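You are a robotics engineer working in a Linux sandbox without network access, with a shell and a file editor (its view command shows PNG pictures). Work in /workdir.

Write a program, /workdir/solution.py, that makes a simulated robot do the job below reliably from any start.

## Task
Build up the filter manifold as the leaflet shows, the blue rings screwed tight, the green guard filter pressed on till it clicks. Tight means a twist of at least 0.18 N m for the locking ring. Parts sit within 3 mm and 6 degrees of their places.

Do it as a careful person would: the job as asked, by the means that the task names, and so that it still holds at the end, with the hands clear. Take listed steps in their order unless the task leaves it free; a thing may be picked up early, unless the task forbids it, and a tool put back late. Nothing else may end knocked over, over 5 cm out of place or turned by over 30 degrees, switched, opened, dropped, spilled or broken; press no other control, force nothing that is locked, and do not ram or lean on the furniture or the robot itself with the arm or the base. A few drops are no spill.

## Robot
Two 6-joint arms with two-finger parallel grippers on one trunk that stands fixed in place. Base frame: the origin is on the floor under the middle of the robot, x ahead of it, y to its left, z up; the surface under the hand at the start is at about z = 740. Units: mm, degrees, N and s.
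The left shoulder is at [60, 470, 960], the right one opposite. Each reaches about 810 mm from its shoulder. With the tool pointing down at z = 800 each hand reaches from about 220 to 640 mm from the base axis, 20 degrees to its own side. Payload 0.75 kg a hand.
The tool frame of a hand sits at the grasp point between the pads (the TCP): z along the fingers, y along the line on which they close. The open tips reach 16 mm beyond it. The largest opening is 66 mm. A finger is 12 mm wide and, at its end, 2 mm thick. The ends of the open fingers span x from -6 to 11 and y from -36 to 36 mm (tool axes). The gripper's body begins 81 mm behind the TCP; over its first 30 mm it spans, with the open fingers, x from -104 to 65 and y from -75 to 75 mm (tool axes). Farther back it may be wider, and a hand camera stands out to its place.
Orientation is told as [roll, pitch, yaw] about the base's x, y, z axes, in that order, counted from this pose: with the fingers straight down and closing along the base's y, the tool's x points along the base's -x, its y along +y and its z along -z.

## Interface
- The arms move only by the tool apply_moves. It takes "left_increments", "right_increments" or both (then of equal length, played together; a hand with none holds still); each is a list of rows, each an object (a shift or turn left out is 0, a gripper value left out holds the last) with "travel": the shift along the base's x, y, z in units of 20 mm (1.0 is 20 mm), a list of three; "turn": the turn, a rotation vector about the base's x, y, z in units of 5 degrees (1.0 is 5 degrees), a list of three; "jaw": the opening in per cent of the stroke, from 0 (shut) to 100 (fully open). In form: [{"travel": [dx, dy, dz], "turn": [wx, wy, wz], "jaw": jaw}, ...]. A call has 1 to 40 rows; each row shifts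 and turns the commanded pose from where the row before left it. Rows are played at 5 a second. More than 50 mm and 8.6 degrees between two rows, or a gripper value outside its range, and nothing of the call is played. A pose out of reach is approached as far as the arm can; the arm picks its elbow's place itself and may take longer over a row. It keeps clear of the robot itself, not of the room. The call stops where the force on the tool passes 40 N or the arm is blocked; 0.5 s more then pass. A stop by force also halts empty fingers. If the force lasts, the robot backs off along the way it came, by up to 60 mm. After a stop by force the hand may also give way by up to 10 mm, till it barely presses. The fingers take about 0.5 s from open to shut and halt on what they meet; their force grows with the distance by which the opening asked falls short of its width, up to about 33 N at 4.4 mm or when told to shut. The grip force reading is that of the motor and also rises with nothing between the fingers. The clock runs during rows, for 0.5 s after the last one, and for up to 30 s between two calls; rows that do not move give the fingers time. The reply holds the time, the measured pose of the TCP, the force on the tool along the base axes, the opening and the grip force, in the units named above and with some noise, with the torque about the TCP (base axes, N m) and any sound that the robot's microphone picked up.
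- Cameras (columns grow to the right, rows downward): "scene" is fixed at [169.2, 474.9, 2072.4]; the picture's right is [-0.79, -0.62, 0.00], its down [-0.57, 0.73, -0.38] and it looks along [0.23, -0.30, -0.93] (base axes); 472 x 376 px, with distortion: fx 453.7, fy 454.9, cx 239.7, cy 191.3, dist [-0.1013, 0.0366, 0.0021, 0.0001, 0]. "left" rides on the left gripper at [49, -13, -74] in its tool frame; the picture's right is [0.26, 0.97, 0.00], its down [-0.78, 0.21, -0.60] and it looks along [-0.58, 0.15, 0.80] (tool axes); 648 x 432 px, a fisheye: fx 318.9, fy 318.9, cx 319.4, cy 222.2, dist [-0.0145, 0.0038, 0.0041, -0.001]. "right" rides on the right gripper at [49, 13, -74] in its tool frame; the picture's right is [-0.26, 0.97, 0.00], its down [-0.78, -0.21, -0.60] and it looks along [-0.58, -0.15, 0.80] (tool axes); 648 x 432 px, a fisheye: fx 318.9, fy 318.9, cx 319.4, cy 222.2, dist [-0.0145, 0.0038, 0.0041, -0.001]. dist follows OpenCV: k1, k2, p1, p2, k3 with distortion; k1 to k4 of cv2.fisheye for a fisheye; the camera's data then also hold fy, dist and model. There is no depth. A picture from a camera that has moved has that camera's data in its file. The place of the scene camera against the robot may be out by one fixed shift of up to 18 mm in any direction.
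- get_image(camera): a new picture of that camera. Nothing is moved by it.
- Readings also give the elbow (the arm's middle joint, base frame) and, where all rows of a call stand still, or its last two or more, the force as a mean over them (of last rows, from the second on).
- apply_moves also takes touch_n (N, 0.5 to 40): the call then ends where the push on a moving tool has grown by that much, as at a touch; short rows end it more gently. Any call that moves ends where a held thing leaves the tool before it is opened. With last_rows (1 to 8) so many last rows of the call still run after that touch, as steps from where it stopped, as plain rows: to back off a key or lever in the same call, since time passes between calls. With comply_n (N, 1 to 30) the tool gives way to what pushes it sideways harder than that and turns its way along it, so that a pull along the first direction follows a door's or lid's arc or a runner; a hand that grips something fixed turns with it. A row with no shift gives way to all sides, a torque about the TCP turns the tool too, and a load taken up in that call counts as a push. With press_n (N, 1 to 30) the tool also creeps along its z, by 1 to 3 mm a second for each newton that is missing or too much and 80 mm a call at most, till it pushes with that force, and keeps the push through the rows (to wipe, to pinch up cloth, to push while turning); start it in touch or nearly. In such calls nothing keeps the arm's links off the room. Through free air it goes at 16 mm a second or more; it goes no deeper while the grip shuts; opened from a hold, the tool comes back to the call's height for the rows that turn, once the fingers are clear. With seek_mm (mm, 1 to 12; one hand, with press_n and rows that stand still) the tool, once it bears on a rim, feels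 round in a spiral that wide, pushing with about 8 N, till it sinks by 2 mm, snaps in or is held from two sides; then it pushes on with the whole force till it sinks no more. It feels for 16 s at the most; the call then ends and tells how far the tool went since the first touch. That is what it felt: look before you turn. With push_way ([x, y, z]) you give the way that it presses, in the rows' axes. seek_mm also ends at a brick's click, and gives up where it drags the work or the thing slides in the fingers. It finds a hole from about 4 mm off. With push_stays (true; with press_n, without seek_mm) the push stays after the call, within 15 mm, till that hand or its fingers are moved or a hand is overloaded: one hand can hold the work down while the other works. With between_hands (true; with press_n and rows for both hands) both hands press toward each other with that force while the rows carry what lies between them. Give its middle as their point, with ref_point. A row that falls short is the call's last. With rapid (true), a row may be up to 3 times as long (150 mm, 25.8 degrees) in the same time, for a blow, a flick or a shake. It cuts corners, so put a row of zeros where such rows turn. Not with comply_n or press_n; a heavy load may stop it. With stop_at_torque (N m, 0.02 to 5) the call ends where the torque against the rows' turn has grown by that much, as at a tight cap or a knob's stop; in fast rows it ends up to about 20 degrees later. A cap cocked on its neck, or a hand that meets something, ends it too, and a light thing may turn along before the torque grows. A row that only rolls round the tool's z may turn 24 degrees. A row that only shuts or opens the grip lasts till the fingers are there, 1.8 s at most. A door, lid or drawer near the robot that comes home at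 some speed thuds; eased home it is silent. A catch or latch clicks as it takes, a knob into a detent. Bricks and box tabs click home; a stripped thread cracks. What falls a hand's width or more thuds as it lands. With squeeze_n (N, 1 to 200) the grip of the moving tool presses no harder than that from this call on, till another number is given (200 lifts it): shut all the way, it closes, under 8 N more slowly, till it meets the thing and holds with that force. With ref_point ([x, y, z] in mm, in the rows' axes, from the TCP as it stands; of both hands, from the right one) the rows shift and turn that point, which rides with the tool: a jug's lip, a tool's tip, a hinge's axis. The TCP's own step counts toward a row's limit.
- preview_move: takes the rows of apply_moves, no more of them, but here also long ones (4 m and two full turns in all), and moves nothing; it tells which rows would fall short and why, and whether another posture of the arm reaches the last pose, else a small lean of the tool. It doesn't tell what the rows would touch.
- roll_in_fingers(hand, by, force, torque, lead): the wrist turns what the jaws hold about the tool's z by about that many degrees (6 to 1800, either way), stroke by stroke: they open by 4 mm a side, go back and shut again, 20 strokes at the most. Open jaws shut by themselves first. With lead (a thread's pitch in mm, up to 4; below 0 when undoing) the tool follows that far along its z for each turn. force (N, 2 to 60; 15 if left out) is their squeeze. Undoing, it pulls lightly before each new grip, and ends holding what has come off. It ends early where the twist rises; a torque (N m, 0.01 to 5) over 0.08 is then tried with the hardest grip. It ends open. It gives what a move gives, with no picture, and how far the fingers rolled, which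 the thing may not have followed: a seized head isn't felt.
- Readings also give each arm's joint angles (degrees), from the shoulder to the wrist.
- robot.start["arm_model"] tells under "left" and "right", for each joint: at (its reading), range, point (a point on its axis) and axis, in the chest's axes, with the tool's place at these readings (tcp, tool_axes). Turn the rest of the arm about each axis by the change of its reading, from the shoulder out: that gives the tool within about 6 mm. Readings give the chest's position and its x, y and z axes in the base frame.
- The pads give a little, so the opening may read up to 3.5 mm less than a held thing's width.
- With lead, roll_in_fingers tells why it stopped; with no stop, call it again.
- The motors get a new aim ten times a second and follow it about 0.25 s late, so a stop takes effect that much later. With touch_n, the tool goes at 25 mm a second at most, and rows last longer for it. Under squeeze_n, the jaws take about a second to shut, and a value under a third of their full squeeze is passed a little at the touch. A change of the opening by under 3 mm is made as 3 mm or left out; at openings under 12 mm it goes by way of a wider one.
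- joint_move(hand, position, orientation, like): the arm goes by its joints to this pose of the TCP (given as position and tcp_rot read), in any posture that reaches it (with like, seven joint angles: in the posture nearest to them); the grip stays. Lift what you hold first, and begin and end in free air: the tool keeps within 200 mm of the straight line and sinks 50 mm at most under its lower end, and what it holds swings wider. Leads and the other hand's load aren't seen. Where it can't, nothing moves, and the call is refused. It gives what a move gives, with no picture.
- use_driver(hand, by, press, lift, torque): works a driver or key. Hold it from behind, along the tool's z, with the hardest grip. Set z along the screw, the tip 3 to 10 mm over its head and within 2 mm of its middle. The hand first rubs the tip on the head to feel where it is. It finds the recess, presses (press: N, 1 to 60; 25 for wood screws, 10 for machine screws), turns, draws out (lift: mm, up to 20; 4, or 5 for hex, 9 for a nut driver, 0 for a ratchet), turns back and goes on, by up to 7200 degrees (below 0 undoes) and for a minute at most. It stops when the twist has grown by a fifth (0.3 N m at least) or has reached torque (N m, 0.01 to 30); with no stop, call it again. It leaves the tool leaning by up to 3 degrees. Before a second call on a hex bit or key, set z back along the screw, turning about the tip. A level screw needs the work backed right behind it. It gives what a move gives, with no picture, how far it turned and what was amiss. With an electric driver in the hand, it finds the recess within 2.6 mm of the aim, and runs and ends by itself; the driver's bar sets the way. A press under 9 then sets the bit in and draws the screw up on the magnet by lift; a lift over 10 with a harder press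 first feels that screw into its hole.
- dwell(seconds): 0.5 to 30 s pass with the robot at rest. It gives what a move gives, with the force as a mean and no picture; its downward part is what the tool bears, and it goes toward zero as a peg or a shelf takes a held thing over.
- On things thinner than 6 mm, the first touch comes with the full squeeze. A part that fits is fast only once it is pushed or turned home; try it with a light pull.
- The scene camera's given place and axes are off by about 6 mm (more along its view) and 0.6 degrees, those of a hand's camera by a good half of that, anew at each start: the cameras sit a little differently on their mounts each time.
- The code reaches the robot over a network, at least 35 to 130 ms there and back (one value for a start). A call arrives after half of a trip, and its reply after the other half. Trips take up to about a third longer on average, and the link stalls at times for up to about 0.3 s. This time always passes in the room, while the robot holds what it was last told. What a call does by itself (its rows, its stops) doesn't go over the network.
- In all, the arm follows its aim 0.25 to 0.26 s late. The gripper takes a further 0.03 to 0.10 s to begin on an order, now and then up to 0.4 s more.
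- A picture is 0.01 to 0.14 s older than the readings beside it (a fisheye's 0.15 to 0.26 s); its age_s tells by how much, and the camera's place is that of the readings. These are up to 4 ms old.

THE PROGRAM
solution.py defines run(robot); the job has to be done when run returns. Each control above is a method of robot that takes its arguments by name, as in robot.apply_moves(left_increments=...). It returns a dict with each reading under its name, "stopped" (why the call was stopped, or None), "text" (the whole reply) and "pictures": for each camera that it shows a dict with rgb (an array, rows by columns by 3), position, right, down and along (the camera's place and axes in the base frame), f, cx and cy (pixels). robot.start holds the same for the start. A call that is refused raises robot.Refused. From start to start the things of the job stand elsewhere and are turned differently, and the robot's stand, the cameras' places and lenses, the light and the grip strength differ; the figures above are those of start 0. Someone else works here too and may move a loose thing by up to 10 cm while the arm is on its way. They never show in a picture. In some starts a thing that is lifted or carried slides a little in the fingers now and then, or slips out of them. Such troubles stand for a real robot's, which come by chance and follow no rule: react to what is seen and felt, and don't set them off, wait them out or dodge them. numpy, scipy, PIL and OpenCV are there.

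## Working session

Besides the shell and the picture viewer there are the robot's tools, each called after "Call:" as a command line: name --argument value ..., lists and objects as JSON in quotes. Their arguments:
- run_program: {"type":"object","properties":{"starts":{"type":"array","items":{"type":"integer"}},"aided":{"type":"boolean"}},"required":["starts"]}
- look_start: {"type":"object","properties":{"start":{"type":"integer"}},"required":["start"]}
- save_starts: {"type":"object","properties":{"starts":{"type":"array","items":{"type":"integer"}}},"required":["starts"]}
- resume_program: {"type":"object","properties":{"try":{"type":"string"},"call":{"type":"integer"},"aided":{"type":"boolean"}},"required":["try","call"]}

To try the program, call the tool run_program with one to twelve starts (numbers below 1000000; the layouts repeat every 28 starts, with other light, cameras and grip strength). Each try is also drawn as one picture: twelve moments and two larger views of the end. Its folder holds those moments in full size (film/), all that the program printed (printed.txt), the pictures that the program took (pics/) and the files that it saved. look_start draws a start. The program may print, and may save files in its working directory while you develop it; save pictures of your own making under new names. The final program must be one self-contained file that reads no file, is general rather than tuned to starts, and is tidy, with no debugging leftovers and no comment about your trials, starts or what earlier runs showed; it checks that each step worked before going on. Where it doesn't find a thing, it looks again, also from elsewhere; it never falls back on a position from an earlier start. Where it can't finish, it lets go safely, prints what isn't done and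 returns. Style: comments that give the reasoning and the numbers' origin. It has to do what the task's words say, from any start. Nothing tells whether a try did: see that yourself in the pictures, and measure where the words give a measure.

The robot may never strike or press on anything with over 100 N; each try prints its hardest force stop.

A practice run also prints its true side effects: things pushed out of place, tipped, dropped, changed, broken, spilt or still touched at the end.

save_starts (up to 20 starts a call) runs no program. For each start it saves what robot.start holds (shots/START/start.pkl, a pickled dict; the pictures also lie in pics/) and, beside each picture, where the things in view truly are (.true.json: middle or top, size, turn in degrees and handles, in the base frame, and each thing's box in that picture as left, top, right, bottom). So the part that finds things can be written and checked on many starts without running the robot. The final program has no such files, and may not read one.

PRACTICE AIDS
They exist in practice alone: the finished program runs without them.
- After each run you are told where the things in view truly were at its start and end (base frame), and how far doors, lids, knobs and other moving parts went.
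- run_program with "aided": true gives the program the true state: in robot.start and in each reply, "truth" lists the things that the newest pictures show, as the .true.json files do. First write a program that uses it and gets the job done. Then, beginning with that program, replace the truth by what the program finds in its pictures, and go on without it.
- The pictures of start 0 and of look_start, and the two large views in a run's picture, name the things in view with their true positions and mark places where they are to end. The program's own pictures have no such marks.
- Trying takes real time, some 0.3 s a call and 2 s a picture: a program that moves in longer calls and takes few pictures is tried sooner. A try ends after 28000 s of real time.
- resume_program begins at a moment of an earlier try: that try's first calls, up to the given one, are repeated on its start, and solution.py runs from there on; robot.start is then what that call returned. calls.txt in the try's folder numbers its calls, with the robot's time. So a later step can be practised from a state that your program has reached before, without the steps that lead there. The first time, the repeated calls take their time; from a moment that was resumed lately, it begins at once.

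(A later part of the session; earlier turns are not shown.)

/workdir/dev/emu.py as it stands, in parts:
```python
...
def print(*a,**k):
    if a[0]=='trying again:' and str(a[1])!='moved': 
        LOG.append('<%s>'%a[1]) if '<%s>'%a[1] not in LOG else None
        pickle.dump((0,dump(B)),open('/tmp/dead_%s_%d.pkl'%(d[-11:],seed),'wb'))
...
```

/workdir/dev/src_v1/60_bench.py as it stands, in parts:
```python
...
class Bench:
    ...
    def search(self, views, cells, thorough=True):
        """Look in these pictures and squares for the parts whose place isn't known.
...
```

Call:
run_program --starts '[139,116,117,118,120,121]'

```text
start 139: the program ran to its end; ended at 2084 s after 1389 calls; force stops 0; side effects: none; picture: runs/052_start139/film.png
truly, at the start (base frame, mm): rubber bung middle [490.0, 320.0, 754.0], turned -158.0 degrees; filter head middle [606.0, 122.0, 773.0], turned 165.0 degrees; frit disc middle [414.0, 115.0, 757.0], turned -90.0 degrees; filter funnel middle [590.0, -9.0, 771.0], turned -31.0 degrees; funnel lid middle [391.0, -120.0, 752.0], turned 164.0 degrees; rubber bung middle [605.0, 197.0, 754.0], turned -14.0 degrees; filter head middle [597.0, 298.0, 773.0], turned -34.0 degrees; frit disc middle [414.0, 45.0, 757.0], turned -90.0 degrees; filter funnel middle [578.0, -256.0, 771.0], turned 178.0 degrees; funnel lid middle [424.0, -340.0, 752.0], turned -79.0 degrees; rubber bung middle [424.0, 203.0, 754.0], turned 133.0 degrees; filter head middle [624.0, 418.0, 773.0], turned -96.0 degrees; frit disc middle [414.0, -25.0, 757.0], turned -90.0 degrees; filter funnel middle [554.0, -334.0, 771.0], turned -1.0 degrees; funnel lid middle [533.0, -156.0, 752.0], turned -100.0 degrees; locking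 ring middle [731.0, 309.0, 748.0], turned 110.0 degrees
truly, at the end (base frame, mm): rubber bung middle [539.0, 145.0, 800.0], turned 179.0 degrees; filter head middle [538.0, 46.0, 817.0], turned 93.0 degrees; filter funnel middle [539.0, 145.0, 881.0], turned 88.0 degrees; funnel lid middle [539.0, 145.0, 916.0], turned -166.0 degrees; filter funnel middle [538.0, -56.0, 881.0], turned 118.0 degrees; funnel lid middle [538.0, 46.0, 916.0], turned -166.0 degrees; rubber bung middle [538.0, 46.0, 800.0], turned 150.0 degrees; filter head middle [539.0, 145.0, 817.0], turned -158.0 degrees; filter funnel middle [538.0, 47.0, 881.0], turned 176.0 degrees; funnel lid middle [538.0, -57.0, 916.0], turned -126.0 degrees; locking ring middle [538.0, -55.0, 850.0], turned 99.0 degrees; locking ring middle [538.0, 46.0, 850.0], turned -34.0 degrees; locking ring middle [539.0, 145.0, 850.0], turned 157.0 degrees; guard filter middle [539.0, -115.0, 811.0], turned 163.0 degrees; spore vial middle [411.0, -710.0, 774.0], turned -90.0 degrees; spore vial middle [411.0, -755.0, 774.0], turned -90.0 degrees
trying again: the unit did not go home
trying again: the unit did not stay where it was put
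trying again: the lid did not go home
trying again: the lid did not go home
the manifold is built up

start 116: the program ran to its end; ended at 1537 s after 1026 calls; force stops 0; side effects: none; picture: runs/052_start116/film.png
truly, at the start (base frame, mm): rubber bung middle [329.0, 211.0, 754.0], turned -42.0 degrees; filter head middle [655.0, 222.0, 773.0], turned 86.0 degrees; frit disc middle [314.0, 115.0, 757.0], turned -90.0 degrees; filter funnel middle [296.0, -211.0, 771.0], turned 160.0 degrees; funnel lid middle [474.0, -3.0, 752.0], turned 147.0 degrees; rubber bung middle [492.0, 120.0, 754.0], turned -130.0 degrees; filter head middle [564.0, -52.0, 773.0], turned 143.0 degrees; frit disc middle [315.0, 50.0, 757.0], turned -88.0 degrees; filter funnel middle [506.0, -227.0, 771.0], turned 164.0 degrees; funnel lid middle [302.0, -450.0, 752.0], turned 63.0 degrees; rubber bung middle [382.0, 71.0, 754.0], turned 170.0 degrees; filter head middle [593.0, 389.0, 773.0], turned -87.0 degrees; frit disc middle [314.0, -25.0, 757.0], turned -90.0 degrees; filter funnel middle [648.0, -200.0, 771.0], turned 9.0 degrees; funnel lid middle [494.0, -353.0, 752.0], turned 144.0 degrees; locking ring middle [512.0, 525.0, 748.0], turned -77.0 degrees
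truly, at the end (base frame, mm): rubber bung middle [438.0, 146.0, 800.0], turned -30.0 degrees; filter head middle [439.0, 46.0, 817.0], turned 38.0 degrees; filter funnel middle [439.0, 145.0, 881.0], turned -159.0 degrees; funnel lid middle [439.0, 145.0, 916.0], turned 143.0 degrees; rubber bung middle [439.0, 46.0, 800.0], turned -152.0 degrees; filter head middle [438.0, -56.0, 817.0], turned 79.0 degrees; filter funnel middle [439.0, -56.0, 881.0], turned 93.0 degrees; funnel lid middle [437.0, 45.0, 916.0], turned -131.0 degrees; rubber bung middle [439.0, -56.0, 800.0], turned -161.0 degrees; filter head middle [439.0, 145.0, 817.0], turned -174.0 degrees; filter funnel middle [438.0, 46.0, 881.0], turned 8.0 degrees; funnel lid middle [439.0, -57.0, 916.0], turned 174.0 degrees; locking ring middle [439.0, 145.0, 850.0], turned -169.0 degrees; locking ring middle [438.0, -56.0, 850.0], turned 11.0 degrees; locking ring middle [439.0, 46.0, 850.0], turned 73.0 degrees; guard filter middle [439.0, -115.0, 811.0], turned -45.0 degrees
trying again: the guard did not go home
trying again: the frit does not sit right
trying again: the lid did not go home
the manifold is built up

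start 117: the program ran to its end; ended at 1578 s after 1011 calls; force stops 0; side effects: none; picture: runs/052_start117/film.png
truly, at the start (base frame, mm): rubber bung middle [670.0, 346.0, 754.0], turned 16.0 degrees; filter head middle [454.0, 46.0, 773.0], turned -10.0 degrees; frit disc middle [264.0, 165.0, 757.0], turned -90.0 degrees; filter funnel middle [307.0, 79.0, 771.0], turned -46.0 degrees; funnel lid middle [275.0, -112.0, 752.0], turned 7.0 degrees; rubber bung middle [445.0, 140.0, 754.0], turned -158.0 degrees; filter head middle [343.0, 253.0, 773.0], turned 93.0 degrees; frit disc middle [263.0, 81.0, 755.0], turned -88.0 degrees; filter funnel middle [335.0, -192.0, 771.0], turned -109.0 degrees; funnel lid middle [328.0, -282.0, 752.0], turned 148.0 degrees; rubber bung middle [334.0, 547.0, 754.0], turned 177.0 degrees; filter head middle [565.0, 194.0, 773.0], turned 43.0 degrees; frit disc middle [264.0, 25.0, 757.0], turned -90.0 degrees; filter funnel middle [513.0, -65.0, 771.0], turned 117.0 degrees; funnel lid middle [526.0, -177.0, 752.0], turned 100.0 degrees; locking ring middle [313.0, 405.0, 748.0], turned 46.0 degrees
truly, at the end (base frame, mm): rubber bung middle [388.0, -6.0, 800.0], turned -31.0 degrees; filter head middle [389.0, 195.0, 817.0], turned -84.0 degrees; filter funnel middle [389.0, 195.0, 881.0], turned -128.0 degrees; funnel lid middle [388.0, 94.0, 916.0], turned 51.0 degrees; rubber bung middle [388.0, 95.0, 800.0], turned 150.0 degrees; filter head middle [389.0, 95.0, 817.0], turned 28.0 degrees; filter funnel middle [388.0, -6.0, 881.0], turned -149.0 degrees; funnel lid middle [389.0, 194.0, 916.0], turned -122.0 degrees; rubber bung middle [388.0, 195.0, 800.0], turned 125.0 degrees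; filter head middle [388.0, -6.0, 817.0], turned -49.0 degrees; filter funnel middle [389.0, 94.0, 881.0], turned 80.0 degrees; funnel lid middle [389.0, -7.0, 916.0], turned 130.0 degrees; locking ring middle [388.0, -6.0, 850.0], turned -101.0 degrees; locking ring middle [389.0, 195.0, 850.0], turned 174.0 degrees; locking ring middle [389.0, 95.0, 850.0], turned -168.0 degrees; guard filter middle [389.0, -65.0, 811.0], turned -10.0 degrees
trying again: the fingers did not get the bung right
trying again: the frit is not where it was
trying again: the ring did not go home
trying again: the ring did not go home
the manifold is built up

start 118: the program ran to its end; ended at 1948 s after 1336 calls; force stops 0; side effects: none; picture: runs/052_start118/film.png
truly, at the start (base frame, mm): rubber bung middle [422.0, 548.0, 754.0], turned 148.0 degrees; filter head middle [666.0, 463.0, 773.0], turned -84.0 degrees; frit disc middle [414.0, 165.0, 757.0], turned -90.0 degrees; filter funnel middle [659.0, -102.0, 771.0], turned -68.0 degrees; funnel lid middle [420.0, -83.0, 752.0], turned -84.0 degrees; rubber bung middle [481.0, 165.0, 754.0], turned 148.0 degrees; filter head middle [613.0, 421.0, 773.0], turned -65.0 degrees; frit disc middle [414.0, 95.0, 757.0], turned -90.0 degrees; filter funnel middle [628.0, -282.0, 771.0], turned -93.0 degrees; funnel lid middle [405.0, -334.0, 752.0], turned 134.0 degrees; rubber bung middle [475.0, 369.0, 754.0], turned -25.0 degrees; filter head middle [578.0, 245.0, 777.0], turned -91.0 degrees; frit disc middle [414.0, 25.0, 757.0], turned -90.0 degrees; filter funnel middle [707.0, -201.0, 771.0], turned 167.0 degrees; funnel lid middle [557.0, -144.0, 752.0], turned 35.0 degrees; locking ring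 middle [520.0, 468.0, 748.0], turned 94.0 degrees
truly, at the end (base frame, mm): rubber bung middle [538.0, -6.0, 800.0], turned -30.0 degrees; filter head middle [538.0, -6.0, 817.0], turned 99.0 degrees; filter funnel middle [539.0, 97.0, 881.0], turned -163.0 degrees; funnel lid middle [539.0, 196.0, 916.0], turned -54.0 degrees; rubber bung middle [539.0, 96.0, 800.0], turned 112.0 degrees; filter head middle [538.0, 195.0, 817.0], turned -121.0 degrees; filter funnel middle [538.0, -7.0, 881.0], turned -97.0 degrees; funnel lid middle [539.0, 98.0, 916.0], turned 174.0 degrees; rubber bung middle [539.0, 195.0, 800.0], turned -11.0 degrees; filter head middle [539.0, 96.0, 817.0], turned -29.0 degrees; filter funnel middle [539.0, 195.0, 881.0], turned 101.0 degrees; funnel lid middle [538.0, -6.0, 916.0], turned 15.0 degrees; locking ring middle [539.0, 96.0, 850.0], turned 146.0 degrees; locking ring middle [538.0, -6.0, 850.0], turned 55.0 degrees; locking ring middle [538.0, 195.0, 850.0], turned 114.0 degrees; guard filter middle [539.0, -65.0, 811.0], turned -84.0 degrees
trying again: the head did not go home
trying again: the ring did not go home
trying again: the ring did not go home
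trying again: the ring did not go home
trying again: the ring did not go home
trying again: the ring did not go home
the manifold is built up

start 120: the program ran to its end; ended at 1617 s after 1016 calls; force stops 0; side effects: none; picture: runs/052_start120/film.png
truly, at the start (base frame, mm): rubber bung middle [443.0, 118.0, 754.0], turned 135.0 degrees; filter head middle [650.0, 291.0, 773.0], turned 32.0 degrees; frit disc middle [264.0, 165.0, 757.0], turned -90.0 degrees; filter funnel middle [451.0, -289.0, 771.0], turned -91.0 degrees; funnel lid middle [330.0, -143.0, 752.0], turned 168.0 degrees; rubber bung middle [641.0, 342.0, 754.0], turned 31.0 degrees; filter head middle [413.0, 333.0, 773.0], turned -127.0 degrees; frit disc middle [264.0, 95.0, 757.0], turned -90.0 degrees; filter funnel middle [359.0, -258.0, 771.0], turned 20.0 degrees; funnel lid middle [261.0, -61.0, 752.0], turned 35.0 degrees; rubber bung middle [469.0, 16.0, 754.0], turned -139.0 degrees; filter head middle [541.0, 3.0, 773.0], turned 162.0 degrees; frit disc middle [265.0, 25.0, 757.0], turned -90.0 degrees; filter funnel middle [489.0, -173.0, 771.0], turned -157.0 degrees; funnel lid middle [275.0, -327.0, 752.0], turned 113.0 degrees; locking ring middle [285.0, 375.0, 748.0], turned 56.0 degrees
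truly, at the end (base frame, mm): rubber bung middle [388.0, 96.0, 800.0], turned 90.0 degrees; filter head middle [389.0, -5.0, 817.0], turned -154.0 degrees; filter funnel middle [388.0, 95.0, 881.0], turned -164.0 degrees; funnel lid middle [390.0, -6.0, 916.0], turned 169.0 degrees; rubber bung middle [389.0, -5.0, 800.0], turned 12.0 degrees; filter head middle [388.0, 96.0, 817.0], turned 173.0 degrees; filter funnel middle [390.0, 196.0, 881.0], turned -143.0 degrees; funnel lid middle [388.0, 96.0, 916.0], turned 114.0 degrees; rubber bung middle [388.0, 196.0, 800.0], turned -60.0 degrees; filter head middle [389.0, 195.0, 817.0], turned -35.0 degrees; filter funnel middle [390.0, -6.0, 881.0], turned 171.0 degrees; funnel lid middle [390.0, 196.0, 916.0], turned -172.0 degrees; locking ring middle [389.0, -5.0, 850.0], turned -82.0 degrees; locking ring middle [389.0, 195.0, 850.0], turned 72.0 degrees; locking ring middle [388.0, 96.0, 850.0], turned -82.0 degrees; guard filter middle [389.0, -65.0, 811.0], turned 108.0 degrees
trying again: the ring is not where it was
trying again: the ring did not go home
trying again: the ring did not go home
the manifold is built up

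start 121: the program ran to its end; ended at 1725 s after 1127 calls; force stops 0; side effects: none; picture: runs/052_start121/film.png
truly, at the start (base frame, mm): rubber bung middle [305.0, 348.0, 754.0], turned -176.0 degrees; filter head middle [584.0, -31.0, 773.0], turned 169.0 degrees; frit disc middle [314.0, 115.0, 757.0], turned -90.0 degrees; filter funnel middle [492.0, 51.0, 771.0], turned -22.0 degrees; funnel lid middle [349.0, -152.0, 752.0], turned -75.0 degrees; rubber bung middle [413.0, 263.0, 754.0], turned -174.0 degrees; filter head middle [611.0, 96.0, 773.0], turned -114.0 degrees; frit disc middle [315.0, 38.0, 757.0], turned -91.0 degrees; filter funnel middle [625.0, -130.0, 771.0], turned -123.0 degrees; funnel lid middle [366.0, -265.0, 752.0], turned -108.0 degrees; rubber bung middle [648.0, 227.0, 754.0], turned 28.0 degrees; filter head middle [557.0, -172.0, 773.0], turned 7.0 degrees; frit disc middle [314.0, -25.0, 757.0], turned -90.0 degrees; filter funnel middle [404.0, -6.0, 771.0], turned -136.0 degrees; funnel lid middle [341.0, -401.0, 752.0], turned -137.0 degrees; locking ring middle [703.0, 324.0, 748.0], turned -27.0 degrees
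truly, at the end (base frame, mm): rubber bung middle [438.0, 46.0, 800.0], turned -152.0 degrees; filter head middle [438.0, 46.0, 817.0], turned 177.0 degrees; filter funnel middle [440.0, 146.0, 881.0], turned -99.0 degrees; funnel lid middle [439.0, -56.0, 916.0], turned -54.0 degrees; rubber bung middle [439.0, 146.0, 800.0], turned 180.0 degrees; filter head middle [439.0, -55.0, 817.0], turned 124.0 degrees; filter funnel middle [439.0, -56.0, 881.0], turned 171.0 degrees; funnel lid middle [438.0, 45.0, 916.0], turned -5.0 degrees; rubber bung middle [439.0, -56.0, 800.0], turned -22.0 degrees; filter head middle [439.0, 146.0, 817.0], turned 47.0 degrees; filter funnel middle [438.0, 46.0, 881.0], turned 174.0 degrees; funnel lid middle [439.0, 146.0, 916.0], turned -52.0 degrees; locking ring middle [438.0, 46.0, 850.0], turned -15.0 degrees; locking ring middle [439.0, -55.0, 850.0], turned 146.0 degrees; locking ring middle [439.0, 146.0, 850.0], turned 88.0 degrees; guard filter middle [439.0, -115.0, 811.0], turned -107.0 degrees
trying again: the frit does not sit right
trying again: the ring did not go home
trying again: the ring did not go home
trying again: the ring did not go home
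the manifold is built up
```

```bash
cd /workdir; ls runs/052_start118; cat dev/sm.py; grep -n -B14 -A3 "PLACED lid" runs/048_start81/printed.txt | cut -c1-260 | head -80; cat dev/x_common.py
```

```text
calls.txt
film
film.png
pics
printed.txt
solution.py
import sys,glob,re
for d in sorted(glob.glob(f'/workdir/runs/{sys.argv[1]}*')):
    out=[]; t0=0
    for l in open(d+'/printed.txt'):
        if m:=re.search(r'== DONE (\w+) ?(\w*) call (\d+) t (\S+)',l):
            t=float(m[4]); out.append('%s:%.0f'%((m[2] if m[1]=='fetch' else m[1])[:4],t-t0)+('@'+m[3] if out and out[-1][0]=='<' or m[1]=='survey' else '')); t0=t
        elif m:=re.search(r'trying again: (.*)',l): out.append('<'+m[1].replace('the ','')[:42]+'>')
        elif m:=re.search(r'^GONE (\S+)',l): out.append('g'+m[1][:-1])
        elif m:=re.search(r'^(HUNT.*|hunted .*\w.*|END.*|\w*Error.*)',l): out.append(m[1].replace("'",''))
    print(d[-7:],*out); print()
308-(-0.7 -0.7 11.6|-2)(-2.1 -0.9 -0.0|-1)(-0.9 -1.0 0.0|-2)(-0.8 -1.1 0.0|-3)(-0.3 -1.1 0.0|-3)(-0.3 -0.8 -0.1|-3)(-0.3 -0.8 -0.1|-2)(-0.2 -0.6 -0.3|-3) >(-0.2 -0.6 7.2|-3)(-0.4 0.7 1.5|-4)(-0.2 0.5 -1.7|-2) >(-0.2 0.5 24.8|-2)(-1.5 0.7 14.9|-2)(-1.1 0.4 6.0|
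309- sight bung [-0.  -0.3  0.1] deg 0.0 0.55 15
310-PLACED unit [-0.3 -0.4  0.2] deg 0.6 0.69 304 1
311-== DONE tighten call 912 t 1440.4 cpu 91
312-PLAN lid right [ 493.1 -383.8  752.6] slant 15 cost 2.5 [445.  -51.6 740.7]
313- route [-10.  -9.  48.   0.   0.   0.] cost 50
314-hover [ 1.1  0.7 -0.1] deg 0.6 0.82
315-(-2.2 0.7 12.9|-1)(-0.4 0.6 3.7|-0)(-0.4 0.7 0.7|-1)shut [-0.4  0.6  0.8] 12.20
316-inspect [-0.2  0.6  0.6] deg 1.5 0.67 w 12.20
317- route [ 0.  0.  0. -0. -0. 40.] cost 40
318-inspect [-0.6  0.9  1.4] deg 1.5 0.67 w 12.20
319- sight unit [-1.9 -0.3 -0.1] deg 1.1 0.79 131
320-(0.2 -2.0 7.9|-8)(-1.0 -2.2 1.5|-7)(-0.6 -2.2 1.2|-7)(0.3 -1.6 1.0|-7)(0.3 -1.0 1.1|-5)(-0.0 -0.4 1.2|-5) >(-0.0 -0.4 8.7|-5)(-0.3 -0.4 3.8|-6)(0.8 -0.6 2.8|-3)(-0.0 -0.7 2.0|-2)(0.6 -0.7 1.8|0)(-0.6 -0.6 0.6|-0) >(-0.5 -0.8 5.0|-0)(1.2 -0.3 4.0|5) >end [ 
321- sight unit [0.3 0.2 0. ] deg 1.3 0.70 110
322:PLACED lid [ 1.5  0.9 -1.6] deg 0.6 0.80 142 1
323-== DONE fetch lid call 939 t 1474.7 cpu 92
324-PLAN lid right [ 342.8 -225.1  752.6] slant 38 cost 6.5 [444.2  48.5 741.3]
325- route [ 0.  0.  0. -0. -0. 40.] cost 40
326-hover [0.7 0.6 0.3] deg 0.7 0.77
327-(3.7 5.6 11.9|-1)(0.5 -0.4 4.8|-0)(0.3 -0.3 2.1|-0)(-0.6 -0.4 0.9|1)shut [-0.5 -0.7  1.5] 12.50
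328-inspect [1.  0.6 0.3] deg 0.9 0.68 w 12.50
329- route [-13.  28.  39. -34. -57.  88.] cost 160
330-inspect [-0.6  0.6  1.6] deg 1.4 0.72 w 12.50
331- sight unit [0.9 0.4 0.6] deg 0.8 0.74 97
332-(-0.1 -0.5 12.7|-7)(-0.5 -0.5 3.6|-4)(-0.2 -0.4 1.5|-4) >(-0.2 -0.4 9.0|-4)(0.4 0.1 5.3|-1)(-0.6 0.1 0.7|-1)(-0.1 0.2 -0.2|-0) >(-0.2 0.1 4.3|-0)(0.1 0.1 1.8|2)(0.3 0.0 1.8|1)(0.6 0.0 0.9|0)(0.6 0.1 1.0|2)(0.7 0.1 0.7|-1) >end [ 0.6  0.1 -0.8] {'None'}
333- sight unit [-1.2 -1.9 -0.2] deg 0.6 0.71 77
334:PLACED lid [ 1.6  0.2 -1.2] deg 0.5 0.72 146 1
335-== DONE fetch lid call 967 t 1515.2 cpu 94
336-PLAN lid right [ 378.4 -410.8  752.5] slant 0 cost 12.6 level 1 [ 330.  -120.   752.5] [0. 0. 1.]
337- route [-0. -0. 40.  0.  0.  0.] cost 40
--
342-inspect [-1.3  0.5 -0.7] deg 0.4 0.76 w 12.50
343-(-0.4 -2.0 17.2|-1)(-0.3 -0.4 12.2|0)(-0.6 -0.4 7.0|-0)(0.7 -0.3 3.8|3)(0.7 -0.5 3.7|9)left [3.3 3.  0.5] 0.83 1
344-== DONE fetch lid call 987 t 1545.0 cpu 97
345-PLAN lid left [ 333.1 -117.2  753. ] slant 30 cost 3.9 [444.4 148.4 740.9]
346- route [-0. -0. 40.  0.  0.  0.] cost 40
347- route [ 0.  0.  0.  0. -0. 90.] cost 90
348-hover [-0.1 -1.  -0.3] deg 1.4 0.81
349-(-5.0 -0.5 9.7|-0)(-1.9 -0.3 2.7|-0)(-0.5 -0.2 3.2|-0)(0.6 0.2 1.8|-1)(-0.2 0.2 0.4|-1)shut [-0.3  0.3  0.7] 12.20
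350-inspect [ 1.   0.2 -0.2] deg 0.6 0.66 w 12.20
351- route [  6. -16. 160.  -0.   0.   0.] cost 175
352-inspect [ 0.4  0.1 -0. ] deg 0.9 0.61 w 12.20
353- sight unit [-0.3 -0.9  0. ] deg 0.7 0.77 102
354-(0.1 -0.5 13.4|-3)(-0.2 -0.8 4.6|-1)(-0.4 -0.8 2.2|-0)(-0.4 -1.1 1.5|-1)(-0.4 -1.1 1.3|-0)(-0.3 0.0 1.3|-0) >(-0.3 0.0 8.8|-0)(-0.6 0.2 4.3|0)(-0.3 0.2 -0.2|0) >(-0.3 0.3 4.3|0)(0.8 0.7 1.4|-0)(1.1 0.7 1.3|3) >end [ 2.   1.3 -0.5] {'None'}
355- sight unit [-0.4  0.9  0.3] deg 1.1 0.71 87
356:PLACED lid [ 0.6 -0.8 -0.7] deg 0.9 0.74 168 1
357-== DONE fetch lid call 1016 t 1586.0 cpu 98
358- route [-0.  0.  0. -0.  0. 40.] cost 40
359- route [-0.  0. 40.  0.  0.  0.] cost 40
360- sight cup [0. 0. 0.] deg 0.0 0.00 0
361-PLACED bung [ 0.9 -1.   3.7] deg 4.8 0.46 23 2
362- sight bung [-0.6  1.2  1.3] deg 0.0 0.38 19
363-PLACED unit [0.3 1.1 1.2] deg 1.3 0.51 236 2
364- sight unit [ 2.1 -1.1 -1.1] deg 0.4 0.46 247
365:PLACED lid [0.2 2.9 2.5] deg 0.5 0.51 262 2
366- sight unit [0.1 2.2 1.8] deg 1.4 0.50 251
367:PLACED lid [-0.2  2.   0.8] deg 1.5 0.52 296 2
368-== DONE check_stack call 1020 t 1592.6 cpu 100
369- route [-0.  0. 40.  0.  0.  0.] cost 40
370- sight cup [ 0.4 -0.4 -0.8] deg 0.0 0.50 27
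371-PLACED bung [0.7 3.  8. ] deg 6.9 0.63 25 2
372- sight bung [-0.1  0.1 -0.2] deg 0.0 0.62 25
373-PLACED unit [-0.1  0.6  1.5] deg 1.0 0.63 226 2
374- sight unit [ 0.2  1.2 -0.1] deg 0.6 0.64 265
375:PLACED lid [ 0.4 -1.3 -0.3] deg 1.3 0.67 303 2
376-== DONE check_stack call 1024 t 1601.1 cpu 101
377- sight cup [ 0.  -0.3 -0.8] deg 0.0 0.52 26
378-PLACED bung [-0.6 -0.4 -1.7] deg 4.7 0.66 29 2
379- sight bung [-0.7  0.3 -0.2] deg 0.0 0.63 23
380-PLACED unit [ 0.5 -0.6 -0. ] deg 0.9 0.69 93 2
381- sight unit [ 0.5 -0.4 -0.7] deg 0.4 0.67 231
382:PLACED lid [ 0.8  0.  -0.2] deg 0.7 0.75 309 2
383-== DONE check_stack call 1028 t 1607.9 cpu 102
384- sight nipple [-0.  0.  0.] deg 0.0 0.00 0
385-PLACED guard [0.8 0.7 0.4] deg 1.0 0.61 193 2
def choose(B,thing,seat,arm,rise=45.):
    a=grasp_costs(arm,thing,B.obstacles(thing)); goal=Thing(thing.kind,seat)
    b=grasp_costs(arm,goal,B.obstacles(thing),rise); b[np.abs(SLANTS)>GRIPS[thing.kind].slant]=np.inf
    i=(a.min(1)+b.min(1)+(SLANTS/(30*DEG))**2).argmin(); print(thing.kind,thing.foot,arm.side,'slant',SLANTS[i]/DEG,'turn',TURNS[a[i].argmin()]/DEG,TURNS[b[i].argmin()]/DEG,a[i].min(),b[i].min())
    return SLANTS[i],TURNS[a[i].argmin()],TURNS[b[i].argmin()]
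def rel(arm,d):
    s=arm.sideways(); return np.array([d@np.cross(s,UP),d@s,d[2]])
def pick(B,arm,thing,slant,turn):
    p,R=grasp_poses(thing,slant,turn)
    B.travel(arm,arm.joints(p-HOVER*R[:,2],R),jaw=opening(thing.kind))
    v=B.look(arm); f0=thing.foot.copy(); fit(thing,[v],B.things(),spread=(4,4,.5),tilt=.01,reaches=(6,4,2,2)); print('  hover fit',thing.foot-f0,'%.2f'%thing.score); shot(B,v,[thing],thing.kind+'_hover')
    p,R=grasp_poses(thing,slant,turn); goal=p+R@PINCH
    glide(arm,p+UP*9,R,step=10,rest=False); print('  pick',end=''); steer(arm,PINCH,goal+UP*.5,1.5)
    grip(arm,0,GRIPS[thing.kind].squeeze); print(' shut',rel(arm,arm.at(PINCH)-goal),arm.width)
    hold(arm,thing); arm.load.foot[1]-= (arm.load.foot+arm.load.axis*GRIPS[thing.kind].height)[1]; B.loose.remove(thing)
    p,R=arm.tool(); glide(arm,p+UP*45,R,step=10); inspect(B,arm)
def inspect(B,arm,name='held'):
    v=B.look(arm); t=carried(arm); old=arm.load
    fit(t,[v],(),spread=(3,.5,3),tilt=(.02,.15,.02),frame=arm.tool()[1],reaches=(8,5,3,2,2)); hold(arm,t)
    print('  in hand',name,': foot',arm.load.foot,'d',arm.load.foot-old.foot,'axis d',(arm.load.axis-old.axis)/DEG,'%.2f'%t.score,'w',arm.width); shot(B,v,[t],t.kind+'_'+name); return v
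def over(arm,foot,turn=None):
    t=carried(arm); p,R=arm.tool(); R=spin(np.cross(t.axis,UP))@R
    return foot-R@arm.load.foot,R
def bring(B,arm,stack,seat,turn,depth):
    y=grasp_poses(Thing('ring',seat),0.,turn)[1][:,1]; turn=np.arctan2(y[1],y[0])-np.pi/2
    a=arm.load.axis; yy=unit(np.array([0,1.,0])-a*a[1]); Rl=np.array([np.cross(yy,a),yy,a]); R=about(2,turn)@Rl
    p=seat-R@arm.load.foot
    B.travel(arm,arm.joints(p+UP*(depth+28),R)); v=inspect(B,arm,'over')
    top=stack[-1]; f0=top.foot.copy(); c=Thing(top.kind,top.foot,top.axis); fit(c,[v],B.things(top)+[carried(arm)],spread=(1.5,1.5,.3),tilt=.001,reaches=(4,3,2)); print('  target d',c.foot-f0,'%.2f'%c.score)
    shot(B,v,[carried(arm),c],'target'); seat=seat+(c.foot-f0)*(1,1,0)
    p,R=over(arm,seat+UP*(depth+12)); glide(arm,p,R,step=5,rest=False)
    return seat
def enter(arm,seat,depth,clear=3.,tol=.6,spiral=True):
    f=arm.load.foot; rim=seat+UP*depth
    print('  steer',end=''); steer(arm,f,rim+UP*2,tol,dip=1.5); print('\n  sink',end='')
    if sink(arm,f,rim-UP*clear)<.5: print(' in'); return True
    print('\n   spiral',end=''); c=np.zeros(3); off=(rim-arm.at(f))*(1,1,0)
    for k in range(24*spiral):
        a=k*np.pi/2.6; n=off+(1.5+.25*k)*np.array([np.cos(a),np.sin(a),0]); arm.nudge(n-c); c=n; say(arm,rim-arm.at(f),f)
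        if (arm.at(f)-rim)[2]<-clear: arm.nudge(off-c); print(' in'); return True
    print(' blocked'); return False
def release(B,arm,stack,seat):
    arm.aim(arm.q,8)
    t=carried(arm); print('  relaxed foot-seat',t.foot-seat,'axis',t.axis/DEG); grip(arm,opening(t.kind)); arm.load=None; print('  opened',arm.tool()[0])
    p,R=arm.tool(); glide(arm,p-R[:,2]*HOVER,R,step=10); v=B.look(arm); t.axis=UP
    fit(t,[v],B.things(),spread=(1,1,6),tilt=.05,reaches=(6,4,2,2)); print('  placed foot-seat',t.foot-seat,'axis',t.axis/DEG,'%.2f'%t.score); stack.append(t); shot(B,v,stack,t.kind+'_placed')
def nearest(B,kind,xy): return min([t for t in B.loose if t.kind==kind],key=lambda t:np.linalg.norm(t.foot[:2]-xy))
def push(arm,seat,forces):
    f=arm.load.foot; R=arm.tool()[1]; xy=arm.at(f)[:2]
    for n in forces:
        here=arm.at(f); press(arm,f,np.r_[xy,max(seat[2],here[2]-10)],R,n); r=arm.reply; txt=r['text']
        print('  push',n,rel(arm,arm.at(f)-seat),'F',rel(arm,np.array(r[arm.side+'_contact_force'])),'axis',rel(arm,carried(arm).axis)[:2]/DEG,txt[:txt.find('time:')].replace('\n',' ')[:100],{k:v for k,v in r.items() if not k.startswith(('left','right','chest','text','time','pictures','stop','truth'))})
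        if r['stopped']: break
```

View /workdir/runs/052_start118/film.png

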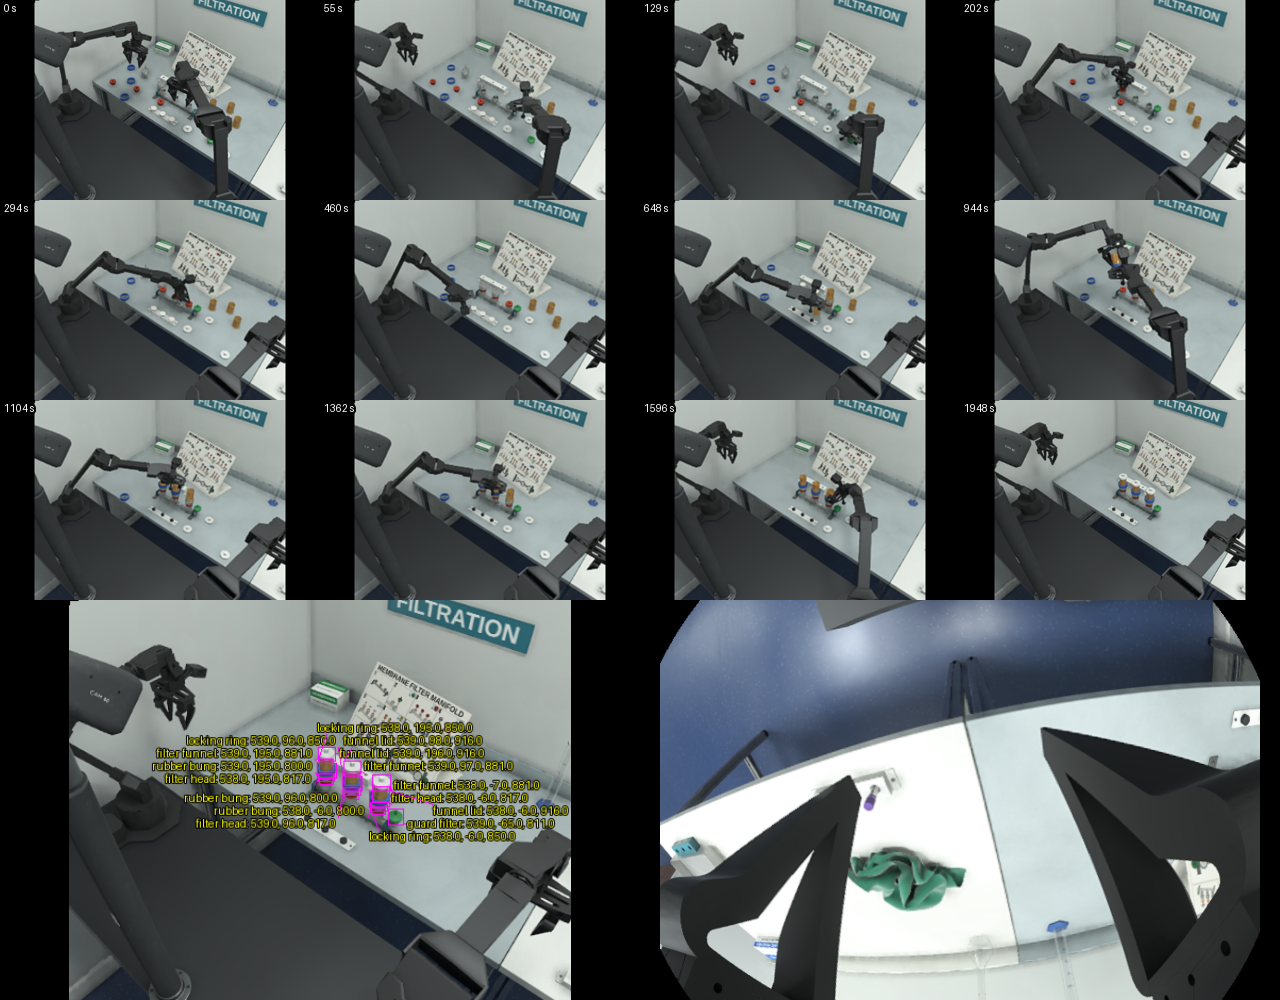

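```bash
cd /workdir; sed -n 200,345p dev/src/10_arm.py; cat > /tmp/b.py <<'E'
import glob,re,collections,numpy as np
np.set_printoptions(precision=2,suppress=True)
R=collections.defaultdict(list); T=collections.defaultdict(list)
num=lambda s:np.array([float(x) for x in s.split()])
for f in sorted(glob.glob('/workdir/runs/04[4-9]_*/printed.txt')+glob.glob('/workdir/runs/050*/printed.txt')):
    side=None; fails=0; end=None; seat=None; fresh=False
    for l in open(f):
        if m:=re.search(r'^PLAN (\w+) (\w+) \[.*?\] slant (\S+) cost \S+ (?:level \d )?\[(.*?)\]',l): kind,side,slant,seat=m[1],m[2],float(m[3]),num(m[4]); fresh=True
        if m:=re.search(r'^STROKES (\w+) slant (\S+)',l): side=m[1]; slant=float(m[2]); fresh=True
        if m:=re.search(r'end \[(.*?)\]',l): end=num(m[1])
        if m:=re.search(r'trying again: the (\w+) did not go home',l): fails+=1; fresh=True
        if (m:=re.search(r'^PLACED (\w+) \[(.*?)\]',l)) and fresh:
            fresh=False; o=num(m[2]); r=seat[:2]-(60,470 if side=='left' else -470); r/=np.linalg.norm(r); sg=1 if side=='left' else -1
            if fails==0: R[m[1]].append([o[:2]@r,sg*(o[1]*r[0]-o[0]*r[1]),o[2],*(end[:2]*(1,sg) if end is not None else (np.nan,)*2),slant])
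            T[m[1]].append(fails); fails=0; end=None
for k,v in R.items():
    v=np.array(v); print(k,len(v),'placed',np.median(v[:,:3],0),v[:,:2].std(0),'end',np.nanmean(v[:,3:5],0),np.nanstd(v[:,3:5],0),sorted(collections.Counter(T[k]).items()))
E
python3 /tmp/b.py 2>&1 | grep -v -i warn
```

```text
    def joints(self, p, R, slack=0.0):
        """Joint readings that put the tool truly there; NaN where the arm can't."""
        origin, lean = self._base(self.error)
        bent = solve_joints((p - origin) @ lean, lean.T @ R)
        q = bent.copy()
        for _ in range(2):
            q[..., 1:5] = bent[..., 1:5] - self.error[FLEX] * weight_torques(q)
        q -= self.error[ZERO]
        return np.where(((q >= LOWEST - slack) & (q <= HIGHEST + slack)).all(-1, keepdims=True), q, np.nan)

    def call(self, rows, **options):
        try:
            self.read(self.robot.apply_moves(**{self.side + "_increments": rows}, **options))
        except self.robot.Refused as refusal:
            raise Trouble("a move was refused: %s" % refusal)
        command = self.other.q + self.other.lag  # it stays, even if the other arm has been pushed
        self.other.read(self.reply)
        self.other.lag = command - self.other.q
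        self.sounds.append(str(self.reply.get("heard")))
        if self.load is not None and self.width < 0.55 * GRIPS[self.load.kind].width:
            kind, self.load = self.load.kind, None
            raise Trouble("the %s slipped out of the fingers" % kind)
        return self.reply

    def play(self, commands, turning=True, jaw=None, **options):
        """Take the command through these joint sets, one a row; gives why it stopped, if it did."""
        if not np.isfinite(commands).all():
            raise Trouble("out of the %s arm's reach" % self.side)
        way = [self.q + self.lag]
        for command in commands:  # a row may shift by 50 mm and turn by 8.6 degrees at most
            _, _, p, R, _ = links(np.array([way[-1], command]))
            count = max(np.linalg.norm(p[1] - p[0]) / 46, np.linalg.norm(spin_between(*R)) / (8 * DEG))
            way += list(np.linspace(way[-1], command, int(count) + 2)[1:])
        _, _, p, R, _ = links(np.array(way))
        # The robot rounds each row's shift to 0.1 mm; rounding the sum keeps that from adding up.
        rows = [{"travel": (step / 20).tolist()} for step in np.diff(np.round(p - p[0], 1), axis=0)]
        for row, turn in zip(rows, spin_between(R[:-1], R[1:]) if turning else ()):
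            row["turn"] = (turn / (5 * DEG)).tolist()
        if jaw is not None:
            rows[0]["jaw"] = float(np.clip(jaw / 0.66, 0, 100))
        for first in range(0, len(rows), 40):
            self.lag = np.zeros(6)  # a stop or a slip sets the command back to where the arm is
            stopped = self.call(rows[first:first + 40], **options)["stopped"]
            if stopped:
                return stopped
        self.lag = commands[-1] - self.q
        return None

    def follow(self, legs, jaw=None, rest=True, force=0.0, **options):
        """Go through (joints, mm per row) legs, the command leading each joint by its friction.

        To come to rest the lead is taken back at the end, so that no joint creeps on. With a
        force, the tool bears down with that on what it holds."""
        if not np.isfinite([goal for goal, _ in legs]).all():
            raise Trouble("out of the %s arm's reach" % self.side)
        start, commands = self.q, []
        for goal, step in legs:
            _, _, p, R, _ = links(np.linspace(start, goal, 5))
            count = 4 * max(np.linalg.norm(np.diff(p, axis=0), axis=1).max() / step,
                            np.linalg.norm(spin_between(R[:-1], R[1:]), axis=1).max()
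                            / (min(step, 18) * 0.36 * DEG))
            # The command's jitter does the last quarter of it.
            lead = 0.75 * np.clip((goal - start) / (0.3 * DEG), -1, 1) * friction(goal)
            lead += self.yielding(goal, PINCH, force)
            commands += list(np.linspace(start, goal, int(count) + 2)[1:] + lead)
            slid, start = np.abs(goal - start) > 1.2 * DEG, goal
        stopped = self.play(commands + [commands[-1]] * (1 + rest) + [start] * rest, jaw=jaw, **options)
        if stopped:
            raise Trouble("the %s arm was stopped: %s" % (self.side, stopped))
        if not force:
            # The arm's sag changes on the way, so the command is now best known from where the
            # joints that slid have come to rest, and from the torques.
            self.lag = np.clip(np.where(slid, lead * (not rest), self.lag), -friction(self.q), friction(self.q))
            self.lag += 2.5 * TRUST_FELT * (self.felt() - self.lag)

    def nudge(self, point, way, force=0.0):
        """Move a point that rides with the tool by a short way, and bear down on it with this force.

        A joint only slides once its command is more than its friction away, and till then the
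        others move the tool astray. So the shift of the command is chosen by what all the joints
        will make of it. It is not turned, which would more than double its jitter."""
        levers, band, was = self.levers(point), friction(self.q), self.q
        _, _, (here, p), (axes, R), _ = links(np.array([self.q, self.q + self.lag]))
        ahead = solve_joints(p + way + np.eye(4, 3, -1), R)
        wanted, per_mm = solve_joints(here + way, axes) - self.q, ahead[1:] - ahead[0]
        if not ahead[:, 2].min() > LOWEST[2] - 12 * DEG:
            raise Trouble("out of the %s arm's reach" % self.side)
        slack = ahead[0] - self.q - self.yielding(self.q, point, force)
        jitter, best = JITTER[:, :3] @ per_mm + JITTER[:, 3:] * band, (wanted - slack)[:3]
        for size in (2.0, 0.5, 0.12):
            shifts = (best + size * DEG * CUBE) @ np.linalg.inv(per_mm[:, :3])
            pull = slack + (shifts @ per_mm)[:, None] + jitter
            slides = pull - 0.96 * np.clip(pull, -band, band)  # within its friction a joint creeps by 4 %
            misses = ((slides - wanted) @ levers * (1, 1, 0.5)) ** 2
            choice = shifts[(misses.sum(2).mean(1) + 0.002 * (shifts ** 2).sum(1)).argmin()]
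            best = choice @ per_mm[:, :3]
        count = int(np.linalg.norm(way) / 8 + np.linalg.norm(choice) / 16) + 1
        stopped = self.play(solve_joints(p + np.linspace(0, way + choice, count + 1)[1:], R), turning=False)
        if stopped:
            raise Trouble("the %s arm was stopped: %s" % (self.side, stopped))
        if self.bearing() < 2:  # the tool is free, so the joints that slid trail by just their friction
            edge = np.where(np.abs(self.q - was) > 0.2 * DEG, np.sign(self.q - was) * band,
                            np.clip(self.lag, -band, band))
            self.lag += 0.5 * (edge - self.lag)
        self.lag += TRUST_FELT * (self.felt() - self.lag)

    def aim(self, command, step):
        """Take the command itself to these joints, whatever the arm does."""
        start = self.q + self.lag
        count = int(np.nan_to_num(np.linalg.norm(links(command)[2] - links(start)[2])) / step) + 2
        return self.play(np.linspace(start, command, count)[1:])

    def at(self, point):
        """Where a point is that rides with the tool."""
        p, R = self.tool()
        return p + R @ point

    def levers(self, point):
        """How far such a point moves (mm) per radian of each joint."""
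        p, R = self.tool(self.q + np.eye(7, 6, -1) * 1e-4)
        places = p + R @ point
        return (places[1:] - places[0]) / 1e-4

    def torques(self):
        """The joints' torques (N m) beyond the arm's weight, worked back from the force reading."""
        elbow, wrist, _, _, axes = links(self.q)
        arms = np.cross(axes, wrist - np.array([0 * elbow, 0 * elbow, elbow, wrist, wrist, wrist]))
        torques = -arms @ self.reply[self.side + "_contact_force"] / 1000 - axes @ self.reply[self.side + "_ft_torque"]
        return torques - IDLE_TORQUE * abs(weight_torques(self.q)[0])

    def felt(self):
        """How far each command is ahead of its joint, going by the torques."""
        torques, band = self.torques(), friction(self.q)
        rubbing = np.clip(torques / (FRICTION_SHOWN * STIFFNESS), -band, band)
        return rubbing + torques / STIFFNESS - FRICTION_SHOWN * rubbing

    def bearing(self):
        """About the force (N) with which the tool bears down: the shoulder's torque beyond its friction."""
        beyond = self.torques()[1] - FRICTION_SHOWN * STIFFNESS[1] * friction(self.q)[1]
        return -1000 * beyond / self.levers(np.zeros(3))[1, 2]

    def yielding(self, q, point, force):
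        """How far the joints give way when such a point bears down with this force."""
        p, R = self.tool(q + np.eye(7, 6, -1) * 1e-4)
        heights = (p + R @ point)[:, 2]
        return force * (heights[0] - heights[1:]) / 1e-4 / 1000 / STIFFNESS
  v=np.array(v); print(k,len(v),'placed',np.median(v[:,:3],0),v[:,:2].std(0),'end',np.nanmean(v[:,3:5],0),np.nanstd(v[:,3:5],0),sorted(collections.Counter(T[k]).items()))
  var = nanvar(a, axis=axis, dtype=dtype, out=out, ddof=ddof,
guard 18 placed [-0.27 -0.19  0.45] [0.56 0.33] end [ 0.01 -0.02] [0.42 0.39] [(0, 18)]
bung 71 placed [ 0.18 -0.03 -0.9 ] [0.75 0.58] end [0.6  0.15] [0.55 0.34] [(0, 71), (1, 2)]
head 52 placed [ 0.09 -0.12  0.  ] [0.67 0.53] end [0.11 0.  ] [0.96 0.5 ] [(0, 52), (1, 2)]
frit 55 placed [-0.27 -0.1   0.3 ] [1.03 0.71] end [nan nan] [nan nan] [(0, 55)]
funnel 49 placed [-0.83 -0.19  0.7 ] [1.29 0.89] end [nan nan] [nan nan] [(0, 49)]
ring 41 placed [ 0.03  0.24 -0.5 ] [0.76 0.56] end [-0.37  0.38] [0.57 0.62] [(0, 41), (2, 1), (3, 2)]
unit 45 placed [-0.16  0.05  0.6 ] [0.69 0.36] end [ 0.08 -0.07] [0.9  0.39] [(0, 45)]
lid 42 placed [ 1.37  0.32 -0.8 ] [0.75 0.64] end [0.2  0.41] [1.12 0.61] [(0, 42), (2, 2)]
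```

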